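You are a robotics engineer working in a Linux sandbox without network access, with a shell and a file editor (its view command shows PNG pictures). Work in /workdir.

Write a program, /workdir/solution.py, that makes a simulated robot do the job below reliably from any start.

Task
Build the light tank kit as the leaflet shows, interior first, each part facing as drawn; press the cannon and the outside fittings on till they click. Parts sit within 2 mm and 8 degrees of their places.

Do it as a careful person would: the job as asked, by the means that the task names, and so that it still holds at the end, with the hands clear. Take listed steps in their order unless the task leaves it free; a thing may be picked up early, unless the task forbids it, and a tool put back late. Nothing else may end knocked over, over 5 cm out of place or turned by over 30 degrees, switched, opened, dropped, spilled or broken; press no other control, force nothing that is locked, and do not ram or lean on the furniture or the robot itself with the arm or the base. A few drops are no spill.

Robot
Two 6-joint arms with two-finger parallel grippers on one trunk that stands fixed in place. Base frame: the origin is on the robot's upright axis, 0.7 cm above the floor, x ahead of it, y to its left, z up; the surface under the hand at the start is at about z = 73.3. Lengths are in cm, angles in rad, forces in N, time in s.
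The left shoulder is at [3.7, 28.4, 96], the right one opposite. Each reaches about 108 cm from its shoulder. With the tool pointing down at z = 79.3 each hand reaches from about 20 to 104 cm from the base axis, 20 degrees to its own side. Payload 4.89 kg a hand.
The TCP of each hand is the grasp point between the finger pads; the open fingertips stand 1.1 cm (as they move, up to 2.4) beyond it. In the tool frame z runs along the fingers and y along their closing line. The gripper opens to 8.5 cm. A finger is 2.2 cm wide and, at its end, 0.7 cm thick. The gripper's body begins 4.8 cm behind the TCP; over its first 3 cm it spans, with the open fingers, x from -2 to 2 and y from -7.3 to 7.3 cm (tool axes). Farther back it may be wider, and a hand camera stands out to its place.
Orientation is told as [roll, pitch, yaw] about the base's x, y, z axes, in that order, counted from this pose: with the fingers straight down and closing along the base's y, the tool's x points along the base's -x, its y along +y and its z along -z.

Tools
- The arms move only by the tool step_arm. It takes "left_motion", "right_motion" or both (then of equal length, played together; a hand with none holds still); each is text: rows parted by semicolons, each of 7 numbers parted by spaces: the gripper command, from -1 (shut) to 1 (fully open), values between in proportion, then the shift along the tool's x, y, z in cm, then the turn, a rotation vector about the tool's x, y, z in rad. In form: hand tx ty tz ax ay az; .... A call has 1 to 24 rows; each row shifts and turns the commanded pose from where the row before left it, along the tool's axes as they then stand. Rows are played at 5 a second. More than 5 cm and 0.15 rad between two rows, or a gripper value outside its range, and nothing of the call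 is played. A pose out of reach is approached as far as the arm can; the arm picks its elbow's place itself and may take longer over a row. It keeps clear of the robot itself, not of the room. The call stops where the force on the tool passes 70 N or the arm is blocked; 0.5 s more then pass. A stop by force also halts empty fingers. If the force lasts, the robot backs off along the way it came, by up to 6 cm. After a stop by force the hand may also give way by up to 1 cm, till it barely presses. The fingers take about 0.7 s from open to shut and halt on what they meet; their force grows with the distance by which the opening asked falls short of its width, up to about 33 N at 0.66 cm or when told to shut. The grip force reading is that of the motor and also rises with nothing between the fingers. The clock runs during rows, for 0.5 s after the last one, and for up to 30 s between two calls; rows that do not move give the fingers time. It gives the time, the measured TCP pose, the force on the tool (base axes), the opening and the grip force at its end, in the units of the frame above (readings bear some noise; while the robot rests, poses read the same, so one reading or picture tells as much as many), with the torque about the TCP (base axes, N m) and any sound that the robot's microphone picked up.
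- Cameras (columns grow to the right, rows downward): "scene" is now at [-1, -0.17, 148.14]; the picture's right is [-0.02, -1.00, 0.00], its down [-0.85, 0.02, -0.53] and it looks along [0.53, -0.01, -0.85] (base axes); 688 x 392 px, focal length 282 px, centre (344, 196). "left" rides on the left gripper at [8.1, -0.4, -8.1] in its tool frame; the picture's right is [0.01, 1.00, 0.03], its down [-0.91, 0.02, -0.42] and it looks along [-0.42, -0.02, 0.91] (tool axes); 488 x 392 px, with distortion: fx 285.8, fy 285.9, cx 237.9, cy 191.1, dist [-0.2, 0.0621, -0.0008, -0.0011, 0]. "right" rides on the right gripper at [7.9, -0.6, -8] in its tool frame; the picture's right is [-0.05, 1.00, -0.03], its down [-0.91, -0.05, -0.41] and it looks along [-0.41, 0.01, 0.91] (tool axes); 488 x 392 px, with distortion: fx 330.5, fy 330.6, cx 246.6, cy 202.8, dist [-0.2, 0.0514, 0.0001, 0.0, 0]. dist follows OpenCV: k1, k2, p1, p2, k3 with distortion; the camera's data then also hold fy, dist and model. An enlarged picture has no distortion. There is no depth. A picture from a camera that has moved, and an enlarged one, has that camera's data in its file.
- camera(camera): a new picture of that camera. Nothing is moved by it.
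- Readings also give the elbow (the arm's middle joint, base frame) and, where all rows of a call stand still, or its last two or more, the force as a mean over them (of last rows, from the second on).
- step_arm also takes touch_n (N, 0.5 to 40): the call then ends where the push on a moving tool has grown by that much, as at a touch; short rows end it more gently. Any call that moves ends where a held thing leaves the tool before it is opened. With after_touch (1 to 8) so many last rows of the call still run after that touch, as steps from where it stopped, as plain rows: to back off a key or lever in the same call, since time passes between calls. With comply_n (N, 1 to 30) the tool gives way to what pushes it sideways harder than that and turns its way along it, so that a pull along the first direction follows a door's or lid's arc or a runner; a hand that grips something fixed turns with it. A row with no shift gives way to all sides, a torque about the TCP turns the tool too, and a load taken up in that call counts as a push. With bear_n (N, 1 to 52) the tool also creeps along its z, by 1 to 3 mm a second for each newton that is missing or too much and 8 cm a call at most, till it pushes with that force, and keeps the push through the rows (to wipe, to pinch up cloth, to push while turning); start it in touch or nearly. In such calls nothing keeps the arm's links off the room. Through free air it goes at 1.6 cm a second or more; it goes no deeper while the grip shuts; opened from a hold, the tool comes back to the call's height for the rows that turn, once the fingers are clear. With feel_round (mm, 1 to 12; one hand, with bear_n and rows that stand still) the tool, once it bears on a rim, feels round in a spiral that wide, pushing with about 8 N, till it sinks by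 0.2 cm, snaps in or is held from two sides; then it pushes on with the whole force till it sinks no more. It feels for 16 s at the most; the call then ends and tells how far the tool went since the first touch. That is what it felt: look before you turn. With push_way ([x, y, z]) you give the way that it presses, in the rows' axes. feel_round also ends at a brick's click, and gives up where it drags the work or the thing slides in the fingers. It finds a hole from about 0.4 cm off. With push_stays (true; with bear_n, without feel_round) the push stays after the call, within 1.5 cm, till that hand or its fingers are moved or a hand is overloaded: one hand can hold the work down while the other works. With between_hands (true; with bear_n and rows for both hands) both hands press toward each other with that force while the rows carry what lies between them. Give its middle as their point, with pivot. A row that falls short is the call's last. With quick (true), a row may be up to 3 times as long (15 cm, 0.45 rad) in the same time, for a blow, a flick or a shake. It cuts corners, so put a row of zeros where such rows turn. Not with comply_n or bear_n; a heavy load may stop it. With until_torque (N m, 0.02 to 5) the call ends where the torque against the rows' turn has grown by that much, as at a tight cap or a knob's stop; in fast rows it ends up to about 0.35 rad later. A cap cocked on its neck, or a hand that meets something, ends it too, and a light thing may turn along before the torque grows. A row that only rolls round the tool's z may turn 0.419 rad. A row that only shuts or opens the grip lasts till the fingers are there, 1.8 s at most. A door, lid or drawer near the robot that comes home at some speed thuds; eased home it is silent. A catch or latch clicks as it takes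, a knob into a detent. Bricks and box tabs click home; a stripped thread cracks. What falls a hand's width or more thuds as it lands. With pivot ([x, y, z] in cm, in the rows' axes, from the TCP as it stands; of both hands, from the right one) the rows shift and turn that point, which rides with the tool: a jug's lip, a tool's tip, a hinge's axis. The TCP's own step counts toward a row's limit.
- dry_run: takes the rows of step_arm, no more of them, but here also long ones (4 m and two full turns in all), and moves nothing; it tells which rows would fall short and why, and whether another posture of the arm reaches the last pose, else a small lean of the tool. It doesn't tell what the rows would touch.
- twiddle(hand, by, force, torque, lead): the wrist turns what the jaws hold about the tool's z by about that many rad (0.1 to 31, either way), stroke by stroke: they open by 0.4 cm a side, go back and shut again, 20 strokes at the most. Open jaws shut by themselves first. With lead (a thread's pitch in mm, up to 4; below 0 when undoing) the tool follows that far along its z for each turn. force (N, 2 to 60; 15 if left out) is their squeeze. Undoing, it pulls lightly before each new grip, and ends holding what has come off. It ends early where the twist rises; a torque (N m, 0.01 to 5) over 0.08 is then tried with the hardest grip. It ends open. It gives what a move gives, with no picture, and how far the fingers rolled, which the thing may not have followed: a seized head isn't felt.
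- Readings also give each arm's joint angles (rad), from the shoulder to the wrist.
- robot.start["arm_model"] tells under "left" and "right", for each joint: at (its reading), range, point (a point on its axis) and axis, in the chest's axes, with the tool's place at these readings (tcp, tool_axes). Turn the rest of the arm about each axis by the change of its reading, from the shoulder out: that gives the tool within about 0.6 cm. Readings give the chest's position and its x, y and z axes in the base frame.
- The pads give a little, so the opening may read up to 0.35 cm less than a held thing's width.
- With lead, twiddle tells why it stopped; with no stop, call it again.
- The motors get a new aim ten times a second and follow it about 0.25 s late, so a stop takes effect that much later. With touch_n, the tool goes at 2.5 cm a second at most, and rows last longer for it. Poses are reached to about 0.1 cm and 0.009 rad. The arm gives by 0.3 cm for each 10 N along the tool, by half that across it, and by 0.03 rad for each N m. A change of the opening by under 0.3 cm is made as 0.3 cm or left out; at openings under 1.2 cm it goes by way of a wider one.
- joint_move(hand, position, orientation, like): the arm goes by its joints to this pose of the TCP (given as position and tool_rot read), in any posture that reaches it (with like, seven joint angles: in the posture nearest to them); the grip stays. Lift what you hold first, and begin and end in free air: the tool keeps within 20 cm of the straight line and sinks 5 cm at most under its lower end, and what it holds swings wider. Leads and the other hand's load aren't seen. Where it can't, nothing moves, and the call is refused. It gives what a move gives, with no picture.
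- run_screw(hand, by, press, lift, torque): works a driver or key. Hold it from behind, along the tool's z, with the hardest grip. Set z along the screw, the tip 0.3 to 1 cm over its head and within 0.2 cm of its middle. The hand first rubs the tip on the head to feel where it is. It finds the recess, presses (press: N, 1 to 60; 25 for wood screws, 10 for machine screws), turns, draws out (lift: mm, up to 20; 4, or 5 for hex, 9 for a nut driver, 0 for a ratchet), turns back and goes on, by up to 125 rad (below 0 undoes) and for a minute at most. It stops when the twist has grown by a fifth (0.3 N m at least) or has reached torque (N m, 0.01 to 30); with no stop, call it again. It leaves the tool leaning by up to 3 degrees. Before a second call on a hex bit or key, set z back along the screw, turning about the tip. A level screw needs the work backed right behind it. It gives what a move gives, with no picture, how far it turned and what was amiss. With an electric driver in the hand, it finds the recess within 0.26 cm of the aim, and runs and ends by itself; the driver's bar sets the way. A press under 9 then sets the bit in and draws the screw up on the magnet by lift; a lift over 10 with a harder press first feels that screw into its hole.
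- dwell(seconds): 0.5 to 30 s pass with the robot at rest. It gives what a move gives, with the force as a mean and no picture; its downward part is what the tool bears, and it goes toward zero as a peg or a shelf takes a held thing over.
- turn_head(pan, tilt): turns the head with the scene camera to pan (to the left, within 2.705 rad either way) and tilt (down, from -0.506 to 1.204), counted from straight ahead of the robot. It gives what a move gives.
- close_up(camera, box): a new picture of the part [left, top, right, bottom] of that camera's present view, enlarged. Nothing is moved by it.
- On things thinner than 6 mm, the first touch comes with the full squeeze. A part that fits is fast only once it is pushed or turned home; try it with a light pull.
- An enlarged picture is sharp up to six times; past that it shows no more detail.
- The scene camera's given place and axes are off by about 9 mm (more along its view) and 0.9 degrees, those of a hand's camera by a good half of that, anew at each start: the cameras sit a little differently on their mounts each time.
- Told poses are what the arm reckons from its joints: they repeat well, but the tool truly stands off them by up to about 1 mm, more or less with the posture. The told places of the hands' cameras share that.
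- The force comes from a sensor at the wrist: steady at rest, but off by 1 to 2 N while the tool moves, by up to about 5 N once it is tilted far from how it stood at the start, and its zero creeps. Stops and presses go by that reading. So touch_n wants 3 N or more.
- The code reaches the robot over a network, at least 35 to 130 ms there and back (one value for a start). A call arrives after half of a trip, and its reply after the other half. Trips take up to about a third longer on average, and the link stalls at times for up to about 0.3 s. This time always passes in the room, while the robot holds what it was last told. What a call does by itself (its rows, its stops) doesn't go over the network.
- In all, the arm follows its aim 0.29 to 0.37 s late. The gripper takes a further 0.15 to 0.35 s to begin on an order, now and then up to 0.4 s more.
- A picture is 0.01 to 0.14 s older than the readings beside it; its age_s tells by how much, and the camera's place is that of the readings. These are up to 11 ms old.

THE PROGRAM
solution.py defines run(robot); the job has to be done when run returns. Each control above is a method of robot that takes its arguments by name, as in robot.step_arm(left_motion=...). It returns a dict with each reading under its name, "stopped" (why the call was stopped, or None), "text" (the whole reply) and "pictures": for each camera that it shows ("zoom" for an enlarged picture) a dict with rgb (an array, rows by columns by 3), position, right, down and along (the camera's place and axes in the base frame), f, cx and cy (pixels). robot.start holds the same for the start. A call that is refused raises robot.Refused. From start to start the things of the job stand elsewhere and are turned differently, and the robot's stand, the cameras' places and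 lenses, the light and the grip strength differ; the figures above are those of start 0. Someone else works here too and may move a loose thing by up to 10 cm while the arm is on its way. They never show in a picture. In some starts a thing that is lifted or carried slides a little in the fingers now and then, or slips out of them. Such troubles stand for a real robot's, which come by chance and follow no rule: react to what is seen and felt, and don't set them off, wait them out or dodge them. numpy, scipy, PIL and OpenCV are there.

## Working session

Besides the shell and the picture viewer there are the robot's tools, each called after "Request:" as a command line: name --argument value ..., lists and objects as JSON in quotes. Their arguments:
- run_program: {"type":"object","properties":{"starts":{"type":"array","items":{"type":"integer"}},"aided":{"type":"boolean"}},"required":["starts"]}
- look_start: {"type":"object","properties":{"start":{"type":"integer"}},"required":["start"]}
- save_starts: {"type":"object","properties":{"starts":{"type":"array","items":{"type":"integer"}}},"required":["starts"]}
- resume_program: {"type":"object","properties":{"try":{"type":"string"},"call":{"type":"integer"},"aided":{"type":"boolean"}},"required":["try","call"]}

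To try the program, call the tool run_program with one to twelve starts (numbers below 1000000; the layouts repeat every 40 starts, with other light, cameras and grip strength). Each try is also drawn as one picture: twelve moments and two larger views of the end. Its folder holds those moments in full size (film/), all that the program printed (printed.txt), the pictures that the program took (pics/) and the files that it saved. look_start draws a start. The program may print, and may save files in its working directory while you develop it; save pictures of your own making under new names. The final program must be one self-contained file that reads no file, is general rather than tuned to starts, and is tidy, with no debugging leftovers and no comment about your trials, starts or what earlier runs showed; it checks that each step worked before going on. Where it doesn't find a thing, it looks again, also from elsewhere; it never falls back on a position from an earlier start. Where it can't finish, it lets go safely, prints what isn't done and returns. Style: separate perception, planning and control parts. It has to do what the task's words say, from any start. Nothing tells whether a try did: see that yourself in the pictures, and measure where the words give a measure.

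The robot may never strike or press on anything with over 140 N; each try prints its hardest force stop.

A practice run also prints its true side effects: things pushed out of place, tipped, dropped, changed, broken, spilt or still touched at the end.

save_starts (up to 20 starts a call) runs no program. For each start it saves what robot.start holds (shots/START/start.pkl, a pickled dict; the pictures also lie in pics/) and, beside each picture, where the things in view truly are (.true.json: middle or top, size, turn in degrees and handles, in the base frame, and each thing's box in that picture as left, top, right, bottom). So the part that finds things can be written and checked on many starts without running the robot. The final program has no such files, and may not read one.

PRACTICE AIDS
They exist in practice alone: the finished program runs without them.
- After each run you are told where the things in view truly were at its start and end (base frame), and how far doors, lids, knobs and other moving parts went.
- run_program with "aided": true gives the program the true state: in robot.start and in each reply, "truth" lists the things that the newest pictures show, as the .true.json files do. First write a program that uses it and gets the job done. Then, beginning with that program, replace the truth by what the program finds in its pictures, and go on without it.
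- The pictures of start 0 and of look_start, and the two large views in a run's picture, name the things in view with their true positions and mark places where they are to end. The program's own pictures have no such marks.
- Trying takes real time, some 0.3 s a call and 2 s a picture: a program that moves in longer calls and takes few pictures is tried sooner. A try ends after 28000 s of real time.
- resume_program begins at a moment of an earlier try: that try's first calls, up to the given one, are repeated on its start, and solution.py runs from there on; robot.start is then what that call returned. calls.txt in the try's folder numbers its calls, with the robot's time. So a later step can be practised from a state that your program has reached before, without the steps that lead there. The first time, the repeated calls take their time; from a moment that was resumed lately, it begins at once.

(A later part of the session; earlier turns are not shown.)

```bash
cd /workdir/dev && cat src/g_*.py src/i_*.py
```

```text
# ======================================================================================
# Perception: finding things by their outlines and paints
# ======================================================================================

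def tints(rgb):
    red, green, blue = np.moveaxis(np.log(np.asarray(rgb) + 8.0), -1, 0)
    return np.stack([red - green, blue - green, green], -1)


def paint_likeness(view, colours, expected, upness=None):
    """How well colours fit the expected paints (0 to 1); upness is the z of their faces' normals."""
    shade = 0.45 if upness is None else np.clip(1 - upness, 0, 1.2)[:, None]
    spread = np.array([0.1, 0.13, 0.65 if upness is None else 0.5]) * (1.6 if view.green is None else 1)
    green = tints([100, 103, 68]) if view.green is None else view.green
    off = tints(colours) - green - expected - shade * np.array([0.05, -0.08, -0.75])
    vividness = np.linalg.norm(np.subtract(expected, PAINTS['grey'])[..., :2], axis=-1, keepdims=True)
    return 1 / (1 + (np.square(off / spread / np.maximum(2.6 * vividness, 1)).sum(-1) / 3) ** 2)


def surface_samples(body, view, others=(), count=16):
    """Colours, paints and upness at a grid of places where the view shows the body."""
    corners = np.clip(view.project(body.points), 0, view.size - 1)
    pixels = grid(*np.linspace(corners.min(0), corners.max(0), count).T).reshape(-1, 2)
    rays = view.rays(pixels)
    depth, solid, normal = body.cast(view.eye, rays)
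    keep = solid >= 0
    keep[keep] = ~view.hidden(view.eye + rays[keep] * depth[keep, None], others)
    paints = np.array(body.shape.paints)[solid[keep]]
    return sample(view.tones, pixels[None])[0, keep], paints, normal[keep] @ body.pose[2, :3]


def paint_share(body, views, others=()):
    """The share of the body's visible surface that has the right colour in the views."""
    likenesses = []
    for view in views:
        colours, paints, upness = surface_samples(body, view, others)
        expected = np.reshape([PAINTS[paint] for paint in paints], (-1, 3))
        likenesses.extend(paint_likeness(view, colours, expected, upness))
    return sum(likenesses) / (len(likenesses) + 2)


def green_of(body, views):
    """The tint of the body's green top faces in the views."""
    samples = [surface_samples(body, view, count=40) for view in views]
    return tints(np.median(np.vstack([colours[(paints == 'green') & (upness > 0.7)]
                                      for colours, paints, upness in samples]), axis=0))


Sighting = namedtuple('Sighting', 'likeness body')
NOTHING = Sighting(0.0, None)


def sighting(body, views, others=(), gap=4):
    return Sighting(edge_share(body, views, others, gap) * paint_share(body, views, others), body)


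def best(sightings):
    return max(sightings, key=lambda seen: seen.likeness, default=NOTHING)


class Patch:
    """A view laid flat on a level plane round a spot, as maps of its edges and paints.

    The patch's x points away from the camera; extent is how far from the spot it is searched.
    """

    DIRECTIONS, MARGIN, FINE = 8, 25, 3

    def __init__(self, view, spot, extent, step):
        self.view, self.step = view, step
        self.frame = pose(turn(Z * heading(spot - view.eye)), spot)
        self.eye = apply(inverse(self.frame), view.eye)
        self.half = np.ceil(np.divide(extent, step)).astype(int)
        self.places = apply(self.frame, grid(*(np.arange(-n, n + 1) * step for n in self.half)) @ [X, Y])
        self.open = np.ones(self.places.shape[:2], bool)
        counts = (2 * (self.half + self.MARGIN) + 1) * self.FINE
        flat = grid(*((np.arange(n) - n // 2) * step / self.FINE for n in counts))
        pixels = view.project(spot + flat @ self.frame[:3, :2].T)
        picture, inside = sample(view.tones, pixels), view.shows(pixels)
        coarse = (slice(self.FINE // 2, None, self.FINE),) * 2
        maps = [(edges * inside)[coarse] for edges in self._edge_maps(np.sqrt(picture + 8))]
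        maps += [paint_likeness(view, picture[coarse], tint) * inside[coarse] for tint in PAINTS.values()]
        self.windows = np.lib.stride_tricks.sliding_window_view(
            (255 * np.array(maps)).astype(np.uint8), 2 * self.half + 1, axis=(1, 2))

    def narrow(self, table, things):
        """Leaves those places open for the search that are on the table and show none of the things."""
        self.open &= table.is_near(self.places, np.array([0, 0, 20]))
        beyond = 2 * self.places[self.open] - self.view.eye
        self.open[self.open] = ~self.view.hidden(beyond, things)

    def _edge_maps(self, picture):
        by_x, by_y = (cv2.Sobel(picture, -1, k, 1 - k, scale=1 / 8) for k in (0, 1))
        xx, yy, xy = (by_x * by_x).sum(2), (by_y * by_y).sum(2), (by_x * by_y).sum(2)
        rise = np.sqrt(np.hypot(xx - yy, 2 * xy))
        sharp = np.maximum(rise - 0.6 * cv2.blur(rise, (7, 7)) - np.median(rise), 0)
        strength, doubled = sharp / (sharp + 0.08), np.arctan2(2 * xy, xx - yy)
        for direction in np.arange(self.DIRECTIONS) * np.pi / self.DIRECTIONS:
            edges = strength * np.maximum(np.cos(doubled - np.float32(2 * direction)), 0) ** 2
            yield cv2.GaussianBlur(cv2.dilate(edges, np.ones((3, 3))), (0, 0), 1.0)


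class Finder:
    """Slides a shape's outlines, for each way in which it may lie, over patches."""

    def __init__(self, shape, rests, symmetry, step):
        count = int(np.ceil(max(3.5 * shape.radius / step, 20) / 2) * 2)
        headings = [turn(Z * 2 * np.pi * k / count) for k in range(count)]
        self.shape, self.step, self.stencils = shape, step, {}
        self.turns = [(rest, spin @ rotation) for rest, rotation in enumerate(rests)
                      for spin in headings[:count // symmetry if abs(rotation[2, 2]) > 0.99 else count]]

    def _stencil(self, rotation, eye):
        """Where, in a patch's maps, its edges and its paints are when its middle is at the spot."""
        def flat(points):
            return (eye + (points - eye) * eye[2] / (eye[2] - points[:, 2:]))[:, :2]

        def cells(channels, places):
            return (channels, *np.clip(np.round(places.T / self.step).astype(int) + Patch.MARGIN, 0, 2 * Patch.MARGIN))

        body = Body(self.shape, pose(rotation, -rotation @ self.shape.middle))
        points, tangents, plain = self.shape.outline(apply(inverse(body.pose), eye), self.step, 0.6 * self.step)
        chosen = np.diff(np.floor(np.cumsum(plain ** 2)), prepend=0) > 0
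        points, tangents = apply(body.pose, points[chosen]), tangents[chosen] @ rotation.T
        places = flat(points)
        across = heading((flat(points + 0.01 * tangents) - places).T) + np.pi / 2
        directions = np.round(across * Patch.DIRECTIONS / np.pi).astype(int) % Patch.DIRECTIONS
        spots = grid(*np.linspace(places.min(0), places.max(0), 10)[1:-1].T).reshape(-1, 2)
        solid = body.cast(eye, unit(spots @ [X, Y] - eye))[1]
        paints = np.array([Patch.DIRECTIONS + list(PAINTS).index(paint) for paint in self.shape.paints])
        return cells(directions, places), cells(paints[solid[solid >= 0]], spots[solid >= 0])

    def proposals(self, patch, count):
        """The likeliest places of the shape in the patch, roughly."""
        key = round(6 * patch.eye[0] / patch.eye[2]), round(3 * np.log(patch.eye[2]))
        if key not in self.stencils:
            self.stencils[key] = [self._stencil(rotation, patch.eye) for _, rotation in self.turns]
        found = []
        for (rest, rotation), stencil in zip(self.turns, self.stencils[key]):
            edges, paints = (patch.windows[cells].sum(0, np.float32) / (255 * len(cells[0]) + 1) for cells in stencil)
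            scores = edges * paints * patch.open
            place = (np.unravel_index(scores.argmax(), scores.shape) - patch.half) * self.step @ [X, Y]
            found.append((scores.max(), rest, rotation, place))
        chosen = []
        for score, rest, rotation, place in sorted(found, key=lambda item: -item[0]):
            if len(chosen) < count and not any(
                    rest == other[1] and np.trace(rotation @ other[2].T) > 2.5
                    and np.linalg.norm(place - other[3]) < 4 * self.step for other in chosen):
                chosen.append((score, rest, rotation, place))
        return [Sighting(score, Body(self.shape, patch.frame @ pose(rotation, place - rotation @ self.shape.middle)))
                for score, _, rotation, place in chosen]


PART_STEP = 1 / 3


@lru_cache
def part_finder(shape, symmetry):
    return Finder(shape, resting_turns(shape, symmetry), symmetry, PART_STEP)


def slid_to(body, eye, level):
    """The body moved along the line of sight till its lowest point is at the level."""
    sight = body.middle - eye
    return body.moved(shift(sight * (level - body.bottom) / sight[2]))


def leanings(body, board):
    """The body tipped as it may be with one side on the board and the other on the table."""
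    rims = board.shape.planes[0][np.abs(board.shape.planes[0][:, 2]) < 0.5]
    outward = board.pose[:3, :3] @ rims[np.argmax(rims @ inverse(board.pose) @ np.r_[body.middle, 1]), :3]
    slopes = BOARD_THICKNESS / np.ptp(body.points @ outward) / np.array([1.1, 0.7])
    return [body.moved(turned_about(body.middle, np.cross(Z, outward) * slope)) for slope in slopes]


def laid_down(body, view, world, others):
    """The best fit of a body that is slid along the line of sight onto the board or the table."""
    points = slid_to(body, view.eye, world.level - 0.4).points
    levels = set(world.ground(points + 0.5 * unit(points - points.mean(0))))
    tries = [(slid_to(body, view.eye, level), RESTING) for level in levels]
    if len(levels) > 1:
        tries += [(slid_to(tipped, view.eye, min(levels)), LEANING) for tipped in leanings(body, world.board)]
    return best(part_sighting(fit(start, [view], others, (0.5, 0.3, 0.2, 0.12), slack, 5), [view], others)
                for start, slack in tries)


def stereo_sighting(body, views, world, others, reaches=(0.5, 0.25, 0.1, 0.05)):
    """A body fitted to several views. It is less likely the more it floats or is sunk into something."""
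    likeness, body = part_sighting(fit(body, views, others, reaches), views, others)
    firm = Body(body.shape.firm, body.pose)
    unfooted = np.clip(0, *(gap(each.skeleton, [world.table, *others], 1.0) for each in (body, firm)))
    for level in (world.level, world.table.pose[2, 3]):
        if abs(level - body.bottom) < 0.3 and firm.bottom - body.bottom < 0.1:
            body = slid_to(body, np.mean([view.eye for view in views], axis=0), level)
    return Sighting(likeness / (1 + (unfooted / 0.42) ** 4), body)


def part_sighting(body, views, others):
    """A sighting that favours parts that stand upright, the more so the fewer the views."""
    return Sighting(sighting(body, views, others).likeness * (1 - 0.15 / len(views) ** 2 * (not body.upright)), body)


def flips(body):
    """The body turned half round each of its axes, in which poses it may look much the same."""
    return [Body(body.shape, body.pose @ turned_about(body.shape.firm.middle, axis * np.pi))
            for axis in np.eye(3) if body]


def overlap(body, other):
    """Whether two bodies take up much of the same room."""
    return any((a.distance((b.skeleton + b.middle) / 2, 0.1) < 0).mean() > 0.3
               for a, b in ((body, other), (other, body)))


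def clash(body, other, views):
    """Whether a body can't be where the views seem to show it, given the other one."""
    return other.is_near(body.middle, 15) and (overlap(body, other) or any(
        all(a.hides(view.eye, b.skeleton).mean() > 0.75 for view in views)
        for a, b in ((body, other), (other, body))))


def sight_parts(views, patches, parts, world):
    """Where the views show the given parts, as a dict of sightings; the plainest are taken first."""
    known = [world.board, world.tank, world.leaflet, *(p.body for p in world.parts if p.body and p not in parts)]
    found = {}
    for least, count in ((0.62, 6), (0.42, 10), (0.2, 14)):
        sightings = []
        for patch in patches:
            patch.narrow(world.table, known[1:])
        for shape, kind in {part.shape: part.kind for part in parts if part not in found}.items():
            finder = part_finder(shape, kind.symmetry)
            rough = [(*seen, patch.view) for patch in patches if patch.open.any()
                     for seen in finder.proposals(patch, count)]
            rough = sorted(rough, key=lambda item: -item[0])[:count * len(kind.seats)]
            fitted = [laid_down(body, view, world, known) for score, body, view in rough if score > 0.12]
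            if len(views) > 1:
                starts = [seen.body for seen in fitted if seen.likeness > 0.15]
                starts += [part.body for part in parts if part.shape is shape and part.body]
                fitted = [stereo_sighting(body, views, world, known) for body in starts]
                fitted += [stereo_sighting(body, views, world, known) for body in flips(best(fitted).body)]
            sightings += fitted
        sight_parts.all = sightings if count == 6 else sight_parts.all + sightings  # DEV
        for seen in sorted(sightings, key=lambda seen: -seen.likeness * seen.body.shape.radius ** 0.3):
            part = next((p for p in parts if p.shape is seen.body.shape and p not in found), None)
            if not part or seen.likeness < least or any(clash(seen.body, other, views) for other in known[1:]):
                continue
            if len(views) > 1 or seen.likeness > 0.5 or not any(seen.body.is_near(spot, 1) for spot in part.mirages):
                found[part] = seen
                known.append(seen.body)
    return found


def sight_stray(views, part, spot, extent, world):
    """The best sighting of a part that may lie any way up near a spot, also on or in the tank."""
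    step, known = max(PART_STEP, part.shape.radius / 8), [world.board, *world.things(without=part)]
    finder, rough = Finder(part.shape, any_turns(part.kind.symmetry), part.kind.symmetry, step), []
    for view, height in itertools.product(views[-2:], np.arange(1, world.tank.shape.high[2] + 3, 2.5)):
        patch = Patch(view, np.r_[spot[:2], world.level + height], (extent, extent), step)
        room = world.tank.distance(patch.places.reshape(-1, 3), 3.0).reshape(patch.open.shape)
        patch.open = (room > -0.5) & ((room < 3.0) | (height < 2))
        patch.narrow(world.table, known[2:])
        rough += [(*seen, view) for seen in finder.proposals(patch, 10)] if patch.open.any() else []
    fitted = [sighting(fit(body, [view], known, (0.6, 0.4, 0.25, 0.12), TUMBLED), [view], known)
              for _, body, view in rough]
    seen = best(stereo_sighting(seen.body, views, world, known, (0.8, 0.5, 0.25, 0.1, 0.05))
                for seen in sorted(fitted, key=lambda seen: -seen.likeness)[:20])
    sight_stray.seen = rough, fitted  # DEV
    return best([seen] + [stereo_sighting(body, views, world, known) for body in flips(seen.body)])


def faced_by_rivets(part, views):
    """A deck's body, turned the way that its rivets show; None if they don't show."""
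    rivets = (grid(np.linspace(*part.kind.rivets, 5), (-4.42, 4.42)).reshape(-1, 1, 2) @ [X, Y] + 1.82 * Z) * part.size
    around = grid(np.linspace(-0.2, 0.2, 9), np.linspace(-0.08, 0.08, 3)).reshape(-1, 2) @ [X, Y]

    def contrast(body):
        pixels = [view.project(apply(body.pose, rivets + around)) for view in views]
        shades = np.array([tints(sample(view.tones, places))[..., 2].reshape(-1, 9, 3)
                           for view, places in zip(views, pixels)])
        plain = np.linspace(shades[:, :, 0], shades[:, :, -1], 9, axis=2)
        return np.linalg.norm(np.median(shades - plain, axis=1))

    worse, better = sorted((part.body, Body(part.shape, part.body.pose @ pose(turn(Z * np.pi)))), key=contrast)
    return better if contrast(better) > 2 * contrast(worse) else None


def sight_load(view, load, tool, tank):
    """A held part as the hand's camera shows it: as it was taken, slid down, or swung about the grip."""
    def fitted(motion, reaches, slack):
        body = fit(load.moved(motion), [view], [tank], reaches, slack, 4, tool[:3, :3])
        return Sighting(edge_share(body, [view], [tank], 4), body)

    firm = fitted(np.eye(4), (0.15, 0.08, 0.05), HELD)
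    slides = [fitted(shift(-Z * drop), (0.3, 0.15, 0.08, 0.05), SLIDING) for drop in (0.3, 0.7, 1.1, 1.5)]
    slid = best(seen for seen in slides if seen.body.middle[2] < load.middle[2] - 0.17)
    swung = best(fitted(turned_about(apply(tool, 1.5 * Z), tool[:3, 1] * angle), (0.6, 0.3, 0.15, 0.08), SWINGING)
                 for angle in (-0.5, -0.25, -0.1, 0.1, 0.25, 0.5))
    sight_load.seen = [s for s in (firm, slid, swung) if s.body]  # DEV
    straight = slid if slid.likeness > firm.likeness + 0.02 else firm
    return swung.body if swung.likeness > straight.likeness + 0.18 else straight.body


def sight_seated(view, part, world):
    """A part at or near its seat as one view shows it, or None; the tank's pose is brought up to date."""
    world.tank = fit(world.tank, [view], [world.seated(part)], (0.4, 0.2, 0.08), LEVEL)
    seated, askew = (sighting(fit(world.seated(part), [view], [world.tank], reaches, slack, 4), [view], [world.tank])
                     for reaches, slack in (((0.15, 0.08, 0.05), STANDING), ((0.6, 0.4, 0.2, 0.1, 0.05), FREE)))
    likeness, body = askew if askew.likeness > 1.15 * seated.likeness + 0.03 else seated
    sight_seated.seen = seated, askew  # DEV
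    return body if likeness > 0.3 else None


def sits(body, part, world, leeway=0.2):
    """Whether a body is within some leeway and 8 degrees of a part's seat, in any turn that looks the same."""
    offs = [inverse(seated.pose) @ body.pose for seated in world.seatings(part)] if body else []
    return any(np.linalg.norm(off[:3, 3] * [1, 1, 0.7]) < leeway and np.linalg.norm(turn_vector(off)) < np.radians(8)
               for off in offs)


# ======================================================================================
# Planning: clearances, routes and viewpoints
# ======================================================================================

STEEPEST = 1.13    # how far the tool may lean
CRUISING = 92.0    # a height of the TCP that clears the finished tank
HIGHEST = 110.0    # a height of the TCP at which the wrist stays under the lamp


def tilt(tool):
    return np.arccos(np.clip(-tool[2, 2], -1, 1))


def finger_gap(tool, width, opening, obstacles, limit=0.35):
    """How clear of the obstacles the fingers keep while they move between two openings."""
    fingers = Body(gripper_shape(round(opening, 2)), tool)
    near = [body for body in obstacles if body.is_near(fingers.middle, fingers.shape.radius)]
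    corners = np.vstack([body.points for body in near] + [np.zeros((0, 3))])
    return min(gap(apply(tool, gripper_points(round(width, 2), round(opening, 2))), near, limit),
               gap(corners, [fingers], limit))


def limb_balls(stance):
    chains = [(beads(a, b, 2.0), radius) for a, b, radius in stance.limbs]
    return np.vstack([chain for chain, _ in chains]), np.concatenate([[r] * len(chain) for chain, r in chains])


def arm_gap(stance, obstacles, limit):
    centres, radii = limb_balls(stance)
    return gap(centres, obstacles, limit, radii)


def strain(side, tool, obstacles):
    """How awkward it is for an arm to work at a tool pose; infinite where it can't."""
    if tilt(tool) > STEEPEST:
        return np.inf
    stance, lifted = posture(side, tool), posture(side, shift(Z * max(CRUISING - tool[2, 3], 0)) @ tool)
    if not stance or not lifted or abs(stance.roll) > 2.85:
        return np.inf
    room = min(arm_gap(stance, obstacles, 3.0), arm_gap(lifted, obstacles, 3.0))
    if room < 1.0:
        return np.inf
    return (2 * tilt(tool) ** 2 + 0.05 * abs(stance.roll) + 0.2 * (1 + stance.stretch)
            + 5 * max(stance.stretch - 0.85, -0.8 - stance.stretch, 0) + 0.3 * (3.0 - room))


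def glide(side, start, goal, stride, swing=0.13):
    """Poses on the straight way to a goal, the hand rolling round the way that the wrist can."""
    def split(tool):
        lean = turn_between(-Z, tool[:3, 2])
        yaw, stance = heading((turn(-lean) @ tool[:3, :3] @ DOWN)[:, 0]), posture(side, tool, strict=False)
        wound = stance.azimuth + stance.roll
        return np.r_[tool[:3, 3], lean, wound + wrap(yaw - wound)]

    first, last = split(start), split(goal)
    way = last - first
    count = max(np.linalg.norm(way[:3]) / stride, (np.linalg.norm(way[3:6]) + abs(way[6])) / swing)
    return [pose(turn(step[3:6]) @ turn(Z * step[6]) @ DOWN, step[:3])
            for step in np.linspace(first, last, int(count) + 2)[1:]]


def glide_through(side, poses, stride=4.0):
    return [tool for start, goal in zip(poses, poses[1:]) for tool in glide(side, start, goal, stride)]


def approach(tool, height):
    """The pose some way above a grasp, from which the fingers come down beside the part."""
    return shift(height * unit(Z - tool[2, 1] * tool[:3, 1])) @ tool


def hover_offset(shape, seat, tank_shape):
    """Where a part waits over its seat, clear of its neighbours, as a shift in the hull's frame."""
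    offsets = [X * ahead + Z * height for height in (1.1, 2.2) for ahead in (0, 0.3, -0.3)]
    return max(offsets, key=lambda offset: tank_shape.distance(apply(seat, shape.skeleton) + offset, 0.25).min())


def route(side, start, goal, outline, world, other_arm):
    """Tool poses up over the kit, across and down to a goal, or None.

    The outline holds points of the fingers and their load, in the tool's frame.
    """
    canopy = max(body.points[:, 2].max() for body in (world.tank, *world.loose())) + 1.5
    obstacles = [world.leaflet, surroundings(world.table), TRUNK, *other_arm]

    def raised(tool):
        camera = apply(tool, CAMERA_END)[2] - CAMERA_RADIUS
        return shift(Z * max(canopy - min(apply(tool, outline)[:, 2].min(), camera), 0)) @ tool

    def room(tool):
        stance = posture(side, tool)
        return min(arm_gap(stance, obstacles, 2.5), gap(apply(tool, outline), obstacles, 2.5)) if stance else -np.inf

    first, last = raised(start), raised(goal)
    hubs = [last[:3, 3], first[:3, 3]] + [(x, OUTWARD[side] * y, z) for z in (95, 106)
                                          for y in (15, 0, 30) for x in (38, 50, 30, 62)]
    detours = [[]] + [[pose(first[:3, :3], hub), pose(last[:3, :3], hub)] for hub in hubs] \
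        + [[pose(DOWN, hub)] for hub in hubs]
    for wanted in (max(min(room(first), room(last)) - 0.3, 0.5), 0.5):
        for detour in detours:
            across = [raised(tool) for tool in glide_through(side, [first, *detour, last])]
            if all(room(tool) >= wanted for tool in across[:-1]):
                return glide_through(side, [start, first, *across, goal])
    return None


def tool_turns(leans):
    """Tool rotations all round the compass, with the fingers leaning toward the camera's side."""
    return [turn(Z * yaw) @ DOWN @ turn(Y * lean) for lean in leans for yaw in np.arange(12) * np.pi / 6]


def aimed(rotation, target, aside, distance):
    """The tool pose from which its camera sees the target clear of the fingers."""
    return pose(rotation, target - rotation @ (CAMERA_PLACE + distance * unit([-0.3, aside, 1])))


def viewing_strain(side, tool, target, world, hindrances):
    """The strain of a pose for a look at a body, raised by what it can't see of it."""
    things = [thing for thing in world.things() if thing is not target]
    cost = strain(side, tool, [*world.obstacles(), *hindrances[side]])
    if cost == np.inf or tool[2, 3] > HIGHEST or finger_gap(tool, WIDEST, WIDEST, world.obstacles(), 1.5) < 1.5:
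        return np.inf
    points = target.skeleton[::max(len(target.skeleton) // 30, 1)]
    return cost + 6 * np.any([thing.hides(apply(tool, CAMERA_PLACE), points) for thing in things], axis=0).mean()


def stereo_viewpoints(target, world, hindrances, tools, looks, distance=24.0):
    """An arm and two poses for looks at a body from two sides, unlike some earlier looks; or None."""
    options = []
    for side, rotation in itertools.product(OUTWARD, tool_turns((0, -0.35, 0.4, -0.65, 0.8))):
        pair = [aimed(rotation, target.middle, aside, distance) for aside in (-0.33, 0.33)]
        pair.sort(key=lambda tool: np.linalg.norm(tool[:3, 3] - tools[side][:3, 3]))
        cost = max(viewing_strain(side, tool, target, world, hindrances) for tool in pair)
        if cost < np.inf:
            eye = np.mean([apply(tool, CAMERA_PLACE) for tool in pair], axis=0)
            options.append((cost + sum(3 * np.exp(-np.square((eye - look) / 12).sum()) for look in looks), side, pair))
    for _, side, pair in sorted(options, key=lambda option: option[0]):
        if all(route(side, start, goal, gripper_points(WIDEST), world, hindrances[side])
               for start, goal in zip([tools[side], *pair], pair)):
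            return side, pair
    return None


def calibration_viewpoints(side, world, hindrances):
    """Poses for looks at the hull from near and far, which differ in their turn as much as they can."""
    chosen = []
    for aside, distance in ((-0.25, 24), (0.3, 37), (0.25, 24), (-0.3, 37), (0, 22), (0.3, 29), (-0.3, 29)):
        tools = [aimed(rotation, world.tank.middle, aside, distance) for rotation in tool_turns((0, -0.35, 0.5))]
        tools.sort(key=lambda tool: -min((np.linalg.norm((tool - other)[:3, :3] * [1, 1, 3]) for other in chosen),
                                         default=0))
        chosen += itertools.islice((tool for tool in tools
                                    if viewing_strain(side, tool, world.tank, world, hindrances) < 2.2
                                    and gap(apply(tool, gripper_points(WIDEST)), [world.leaflet], 4) >= 4), 1)
    return sorted(chosen, key=lambda tool: posture(side, tool).roll)


def work_area(world, spacing):
    """Points all over that part of the table on which the kit is laid out."""
    low, high = world.table.shape.low[:2], np.minimum(world.table.shape.high, world.board.shape.high + 18)[:2]
    spots = grid(*(np.arange(a + spacing / 2, b, spacing) for a, b in zip(low, high)))
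    return apply(world.board.pose, spots.reshape(-1, 2) @ [X, Y])


def search_spots(world):
    """Where the hands look for a part that the head doesn't see, from the tank outward."""
    spots = [spot for spot in work_area(world, 15.0) if not world.leaflet.is_near(spot + 5 * Z, -3)]
    return sorted(spots, key=lambda spot: np.linalg.norm(spot - world.tank.middle))


def resting_pose(side, world, away_from):
    """Where an arm waits while the other one works at a place and at the tank."""
    places = ((30, 40), (28, 33), (28, 26), (60, 46), (60, 36), (32, 20))
    return max((pose(DOWN, (x, OUTWARD[side] * y, HIGHEST - 2)) for x, y in places), key=lambda tool: min(
        arm_gap(posture(side, tool), world.obstacles(), 4), np.linalg.norm((tool[:3, 3] - away_from)[:2]) / 4))


def unhiding_pose(side, world, eye):
    """Where an arm hides the least of the work place from the head."""
    points = work_area(world, 5.0)

    def cost(tool):
        hidden = np.any([body.hides(eye, points) for body in arm_bodies(side, tool, WIDEST)], axis=0)
        return hidden.sum() + strain(side, tool, world.obstacles())

    return min((pose(DOWN, (x, OUTWARD[side] * y, HIGHEST)) for x in range(35, 75, 5) for y in (18, 26, 34)), key=cost)
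```

```bash
cd /workdir/dev && cat src/j_*.py src/k_*.py
```

```text
# ======================================================================================
# Planning: grasps and carries
# ======================================================================================

@dataclass(eq=False)
class Grasp:
    hold: np.ndarray    # the tool's pose in the part's frame
    width: float
    cost: float = 0.0


Carry = namedtuple('Carry', 'cost part side grasp opening goal fall seats')
RELEASE = 0.4    # how much the fingers open to let go


@lru_cache
def grasp_families(shape, symmetry):
    """Grasps across the shape's outer faces, in lists of one tool rotation each, the best first."""
    spins = [turn(Z * angle) for angle in np.linspace(0, 2 * np.pi, max(symmetry, 4), endpoint=False)]
    spins += [turn(X * side * np.pi / 2) for side in SIDES]
    families = [grasps_on(shape.firm, spin @ DOWN @ turn(Y * pitch * np.pi / 12))
                for spin in spins for pitch in range(24)]
    return [family for family in families if family]


def grasps_on(shape, rotation):
    """Grasps of one tool rotation, rated by the patches of the shape that the two pads touch."""
    local = shape.points @ rotation
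    low, high = local.min(0), local.max(0)
    width = high[1] - low[1]
    spots = grid(np.arange(low[0] + 0.03, high[0], 0.1), np.arange(low[2] + 0.01, high[2], 0.05)).reshape(-1, 2) @ [X, Z]
    faces = [spots + Y * y for y in (low[1] + 0.06, high[1] - 0.06)] if width < WIDEST - 1.2 else []
    faces = [face[shape.distance(face @ rotation.T, 0.01) < 0] for face in faces]
    if not faces or not all(map(len, faces)):
        return []
    grasps = []
    for aside in (0, -0.3, 0.3, -0.6, 0.6, -0.9, 0.9, -1.3, 1.3, -2.0, 2.0, -3.0, 3.0):
        x = min(faces, key=len)[:, 0].mean() + aside
        strips = [face[np.abs(face[:, 0] - x) < 1.1] for face in faces]
        if not all(len(strip) and np.ptp(strip[:, 0]) > 0.25 for strip in strips):
            continue
        for bite in (0.39, 0.55, 0.7, 0.85, 1.05, 1.3, 1.6, 2.0):
            tip = max(strip[:, 2].min() for strip in strips) + bite
            patches = [strip[strip[:, 2] < tip] for strip in strips]
            one, other = (patch.mean(0) for patch in patches)
            if tip < high[2] and np.linalg.norm((one - other)[::2]) < 0.2 * width:
                area, lever = min(map(len, patches)) * 0.1 * 0.05, np.linalg.norm((rotation @ (one + other) / 2)[:2])
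                hold = pose(rotation, rotation @ [x, (low[1] + high[1]) / 2, tip - fingertip(width)])
                grasps.append(Grasp(hold, width, 0.5 / area + 0.25 / bite + 0.6 * lever + 0.3 * abs(aside)))
    return sorted(grasps, key=lambda grasp: grasp.cost)


class CarryPlanner:
    """Finds ways to take one part from where it lies to its seat, or to a better place.

    A side and a grasp are given for a part that is held already. A start of None leaves the
    taking out of the plan.
    """

    def __init__(self, part, world, hindrances, side=None, grasp=None):
        self.part, self.world, self.sides = part, world, [side] if side else list(OUTWARD)
        self.things = [world.table, world.board, *world.things(without=part)]
        self.obstacles = {side: [*world.obstacles(without=part), *hindrances[side]] for side in OUTWARD}
        self.families = [[grasp]] if grasp else grasp_families(part.shape, part.kind.symmetry)
        self.seats = world.seatings(part)
        self.strain, self.taking = lru_cache(None)(self._strain), lru_cache(None)(self._taking)

    def _strain(self, side, body, grasp):
        return strain(side, body.pose @ grasp.hold, self.obstacles[side]) if body else 0.0

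    def _taking(self, start, grasp):
        """The cost of getting the fingers round the part, and the opening for that."""
        if not start:
            return 0.0, None
        tool = start.pose @ grasp.hold
        doubt = sum(1.5 * (tool[:3, 1] @ failed[:3, 1]) ** 8 * np.exp(-np.square(tool - failed)[:3, 3].sum())
                    for failed in self.world.misgrips)
        for spare, cost in ((1.1, 0.0), (0.6, 0.8)) if tip_height(start, grasp) > 0.1 else ():
            room = finger_gap(tool, grasp.width, grasp.width + spare, self.things)
            if room > 0.14:
                return doubt + cost + 3 * (0.35 - room), grasp.width + spare
        return np.inf, None

    def _leaving(self, goal, grasp, pressed):
        """The cost of letting go, and how far the part then has to fall."""
        for fall in (0.0,) if pressed else (0.0, 0.22, 0.45, 0.56):
            if tip_height(goal, grasp) + fall > 0:
                tool = shift(Z * fall) @ goal.pose @ grasp.hold
                room = finger_gap(tool, grasp.width, grasp.width + RELEASE, self.things)
                if room > (0.12 if pressed else 0.03):
                    return 4 * fall + 2 * (0.35 - room), fall
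        return np.inf, None

    def _options(self, start, goals, seats):
        """Ways to carry as (cost without the grasp's, side, grasps, goal), the most promising first."""
        queue = []
        for family, side, goal in itertools.product(self.families, self.sides, goals):
            tilts = [tilt(body.pose @ family[0].hold) for body in (goal, start) if body]
            if max(tilts) < STEEPEST and not (seats and tilts[0] > 0.55):
                skew = 6 * seats * tilts[0]
                queue.append((family[0].cost + skew + 2 * np.dot(tilts, tilts), len(queue), skew, side, family, goal))
        heapq.heapify(queue)
        while queue:
            bound, number, skew, side, family, goal = heapq.heappop(queue)
            if skew is None:
                yield bound - family[0].cost, side, family, goal
            else:
                strains = self.strain(side, start, family[0])
                strains += self.strain(side, goal, family[0]) if strains < np.inf else 0
                heapq.heappush(queue, (family[0].cost + skew + strains, number, None, side, family, goal))

    def _best(self, start, goals, seats, limit=np.inf):
        """The best carry from a start to one of the goals, if it costs less than the limit."""
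        carry = None
        for strains, side, family, goal in self._options(start, goals, seats):
            limit -= 0.04 * bool(carry)
            if strains + family[0].cost >= limit:
                break
            for grasp in itertools.takewhile(lambda grasp: strains + grasp.cost < limit, family):
                taking, opening = self.taking(start, grasp)
                if strains + grasp.cost + taking < limit:
                    leaving, fall = self._leaving(goal, grasp, seats and self.part.kind.clicks)
                    if strains + grasp.cost + taking + leaving < limit:
                        limit = strains + grasp.cost + taking + leaving
                        carry = Carry(limit, self.part, side, grasp, opening, goal, fall, seats)
        return carry

    @cached_property
    def ideal(self):
        return self._best(None, self.seats, True)

    def to_seat(self, start, allowance=2.5):
        """A carry to the seat that costs at most an allowance more than the ideal one."""
        return self.ideal and self._best(start, self.seats, True, self.ideal.cost + allowance)

    def to_any_place(self):
        places = free_places(self.world, self.part, self.world.tank.middle)
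        return self._best(None, [goal for rest in resting_turns(self.part.shape, 1) for place in places[:4]
                                 for goal in laid_at(self.part.shape, rest, place)], False)

    def to_better_place(self, away_from=None):
        """A carry that stands the part where it can be taken to its seat, or a step toward that."""
        body = self.part.body
        places = free_places(self.world, self.part, body.middle, away_from)
        rests = sorted(resting_turns(body.shape, 1), key=lambda rest: -2 * rest[2, 2] - rest[2] @ body.pose[2, :3])
        upright = [goal for place in places[:3] for goal in laid_at(body.shape, rests[0], place)]

        def to_upright(start):
            return self._best(start, upright, False)

        for rest, onward in [(rests[0], self.to_seat)] + [(rest, to_upright) for rest in rests]:
            for place in places:
                goals = laid_at(body.shape, rest, place)
                while carry := self._best(body, goals, False):
                    if onward(carry.goal):
                        return carry
                    goals.remove(carry.goal)
        return None


def tip_height(body, grasp):
    """How far the fingertips stay over the lowest point of the body that they hold."""
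    tips = [(side * 1.1, 0, fingertip(grasp.width)) for side in SIDES]
    return apply(body.pose @ grasp.hold, tips)[:, 2].min() - body.bottom


def laid_at(shape, rest, place):
    """The shape, resting in a given way, at a place and in each of eight headings."""
    foot = np.r_[(rest @ shape.middle)[:2], (shape.points @ rest[2]).min()]
    return [Body(shape, pose(turn(Z * k * np.pi / 4), place) @ pose(rest, -foot)) for k in range(8)]


def free_places(world, part, near, away_from=None, count=8):
    """Roomy places on the board or the table for a part, the handiest first."""
    table, radius = world.table, part.shape.radius
    spots = grid(*(np.arange(low, high, 1.5) for low, high in zip(table.shape.low[:2], table.shape.high[:2])))
    spots = apply(table.pose, spots.reshape(-1, 2) @ [X, Y])
    rim = np.array([radius + 0.5, radius + 0.5, 0])
    spots = spots[table.is_near(spots, 5 * Z - rim - 3)
                  & (world.board.is_near(spots, 5 * Z - rim) | ~world.board.is_near(spots, rim + 3))]
    if away_from is not None:
        spots = spots[np.linalg.norm(spots - away_from, axis=1) > radius + 13]
    spots[:, 2] = world.ground(spots)
    room = np.min([thing.distance(spots + Z, radius + 5) for thing in world.things(without=part)], axis=0) - radius
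    handy = (world.tank.middle + [50, 0, world.level]) / 2
    cost = -room + 0.08 * np.linalg.norm(spots - handy, axis=1) + 0.02 * np.linalg.norm(spots - near, axis=1)
    places = []
    for index in np.argsort(cost):
        if len(places) < count and room[index] > 1 and all(np.linalg.norm(spots[index] - p) > 7 for p in places):
            places.append(spots[index])
    return places


def next_carry(part, world, hindrances):
    """What to carry next so as to get a part built in: the part itself, or one in its way."""
    planner = CarryPlanner(part, world, hindrances)
    carry = planner.to_seat(part.body, 2.5 + part.moves) or planner.to_better_place()
    distances = {other: gap(part.body.points, [other.body], 10) for other in world.parts
                 if other.body and other is not part}
    for other in sorted(distances, key=distances.get):
        if not carry and distances[other] < 10:
            carry = CarryPlanner(other, world, hindrances).to_better_place(away_from=part.body.middle)
    return carry


# ======================================================================================
# Control: the arms and the cameras
# ======================================================================================

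class Setback(Exception):
    """A step didn't work; the job may go on after a fresh look."""


class Arm:
    """One arm: its moves, its fingers and the part that they hold."""

    STILL = np.zeros(6)

    def __init__(self, robot, side):
        self.robot, self.side, self.reading = robot, side, robot.start
        self.asked_opening = WIDEST
        self.part = self.grasp = None

    @property
    def tool(self):
        rotation = Rotation.from_euler('xyz', self.reading[f'{self.side}_tool_rot']).as_matrix()
        return pose(rotation @ DOWN, self.reading[f'{self.side}_position'])

    @property
    def opening(self):
        return float(np.clip(self.reading[f'{self.side}_opening'], 0, WIDEST))

    @property
    def load(self):
        return Body(self.part.shape, self.tool @ inverse(self.grasp.hold))

    @property
    def bodies(self):
        return arm_bodies(self.side, self.tool, self.opening)

    @property
    def outline(self):
        """Points of the fingers and their load, in the tool's frame."""
        points = gripper_points(round(self.opening, 1), round(self.asked_opening, 1))
        return np.vstack([points, apply(inverse(self.grasp.hold), self.part.shape.points)]) if self.part else points

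    def _play(self, steps, **options):
        """Plays shifts and turns as rows; tells whether they ran to their end."""
        command = 2 * self.asked_opening / WIDEST - 1
        for first in range(0, len(steps), 24):
            rows = '; '.join(' '.join(f'{n:.4f}' for n in (command, *step)) for step in steps[first:first + 24])
            self.reading = self.robot.step_arm(**{f'{self.side}_motion': rows}, **options)
            if self.part and any(sound in str(self.reading.get('heard')) for sound in ('snap', 'click')):
                self.part.clicked = True
            if self.reading['stopped']:
                return False
        return True

    def follow(self, tools, rests=2, **options):
        changes = [inverse(before) @ after for before, after in zip([self.tool, *tools], tools)]
        steps = [np.r_[change[:3, 3], turn_vector(change)] for change in changes]
        return self._play([step for step in steps if np.abs(step).max() > 1e-4] + [self.STILL] * rests, **options)

    def creep(self, *goals, stride=0.5, touch=6.0):
        """Moves straight through the goals till something is touched; tells whether nothing was."""
        return self.follow(glide_through(self.side, [self.tool, *goals], stride), rests=1, touch_n=touch)

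    def rise(self, height):
        self.follow(glide(self.side, self.tool, shift(Z * height) @ self.tool, 1.0))

    def press_down(self, force):
        self._play([self.STILL] * 5, bear_n=force, push_way=(-self.tool[2, :3]).tolist())

    def set_fingers(self, opening):
        self.asked_opening = min(opening, WIDEST)
        self._play([self.STILL] * 3)

    def check_grip(self):
        if self.opening < 0.3:
            self.part.lost_at = self.load.middle
            self.let_go()
            raise Setback('it has slipped from the fingers')
        if abs(self.opening - self.grasp.width) > 0.35:
            self.grasp = Grasp(self.grasp.hold, self.opening)
            raise Setback('it has turned in the fingers')

    def let_go(self):
        self.set_fingers(self.opening + RELEASE)
        self.part = self.grasp = None


class Eyes:
    """The cameras, and what has been learnt about them."""

    ZOOM = 6

    def __init__(self, robot, arms):
        self.robot, self.arms, self.lenses = robot, arms, robot.start['pictures']
        self.mounts = {side: inverse(arm.tool) @ camera_frame(self.lenses[side]) for side, arm in arms.items()}
        self.errors, self.greens = {}, {}

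    def _enlarged(self, camera, low, high):
        size = np.array(self.lenses[camera]['rgb'].shape[1::-1])
        low = np.clip(np.floor(low), 0, size - 40).astype(int)
        high = np.clip(np.ceil(high), low + 40, size).astype(int)
        return self.robot.close_up(camera=camera, box=[*low.tolist(), *high.tolist()])['pictures']['zoom']

    def _view(self, camera, picture):
        blockers = self.arms[camera].bodies[:1] if camera in self.arms else \
            [TRUNK, *(body for arm in self.arms.values() for body in arm.bodies)]
        return View(picture, self.errors.get(camera), blockers, self.greens.get(camera))

    def from_hand(self, arm, point, radius):
        """A view from an arm's camera of what lies within a radius of a point."""
        lens = self.lenses[arm.side]
        local = apply(inverse(arm.tool @ self.mounts[arm.side]), point)
        flat = local[:2] / local[2]
        bent = np.polyval([*lens.get('dist', (0, 0))[1::-1], 1], flat @ flat)
        middle = flat * bent * lens['f'] + (lens['cx'], lens['cy'])
        half = max(radius / local[2] * lens['f'], 33) * np.array([1.24, 1])
        return self._view(arm.side, self._enlarged(arm.side, middle - half, middle + half))

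    def turn_head_to(self, point):
        sight = point - self.lenses['scene']['position']
        self.robot.turn_head(pan=float(heading(sight)), tilt=float(np.arctan2(-sight[2], np.hypot(*sight[:2]) + 5)))

    def from_head(self):
        return self._view('scene', self.robot.camera(camera='scene')['pictures']['scene'])

    def panorama(self, points):
        """The head's view round some points, pieced together from enlarged pictures."""
        picture = self.robot.camera(camera='scene')['pictures']['scene']
        wide = self._view('scene', picture)
        tile, pixels = wide.size // self.ZOOM, wide.project(points)
        low = np.maximum(pixels.min(0) - 10, 0).astype(int)
        high = np.minimum(pixels.max(0) + 10, wide.size).astype(int)
        rgb = cv2.resize(wide.rgb[low[1]:high[1], low[0]:high[0]], None, fx=self.ZOOM, fy=self.ZOOM)
        centre = (wide.centre + 0.5 - low) * self.ZOOM
        for cell in np.unique((pixels[wide.shows(pixels)] - low) // tile, axis=0):
            piece = self._view('scene', self._enlarged('scene', low + cell * tile - 1, low + (cell + 1) * tile + 1))
            factor = wide.focal * self.ZOOM / piece.focal
            placing = np.column_stack([factor * np.eye(2), centre - 0.5 - factor * piece.centre])
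            inside = cv2.warpAffine(np.ones(piece.size[::-1], np.float32), placing, rgb.shape[1::-1]) > 0.999
            colours = cv2.warpAffine(piece.rgb, placing, rgb.shape[1::-1])[inside]
            rgb[inside] = colours * rgb[inside].mean(0) / colours.mean(0)
        return self._view('scene', dict(picture, rgb=rgb, f=wide.focal * self.ZOOM, cx=centre[0], cy=centre[1]))
```

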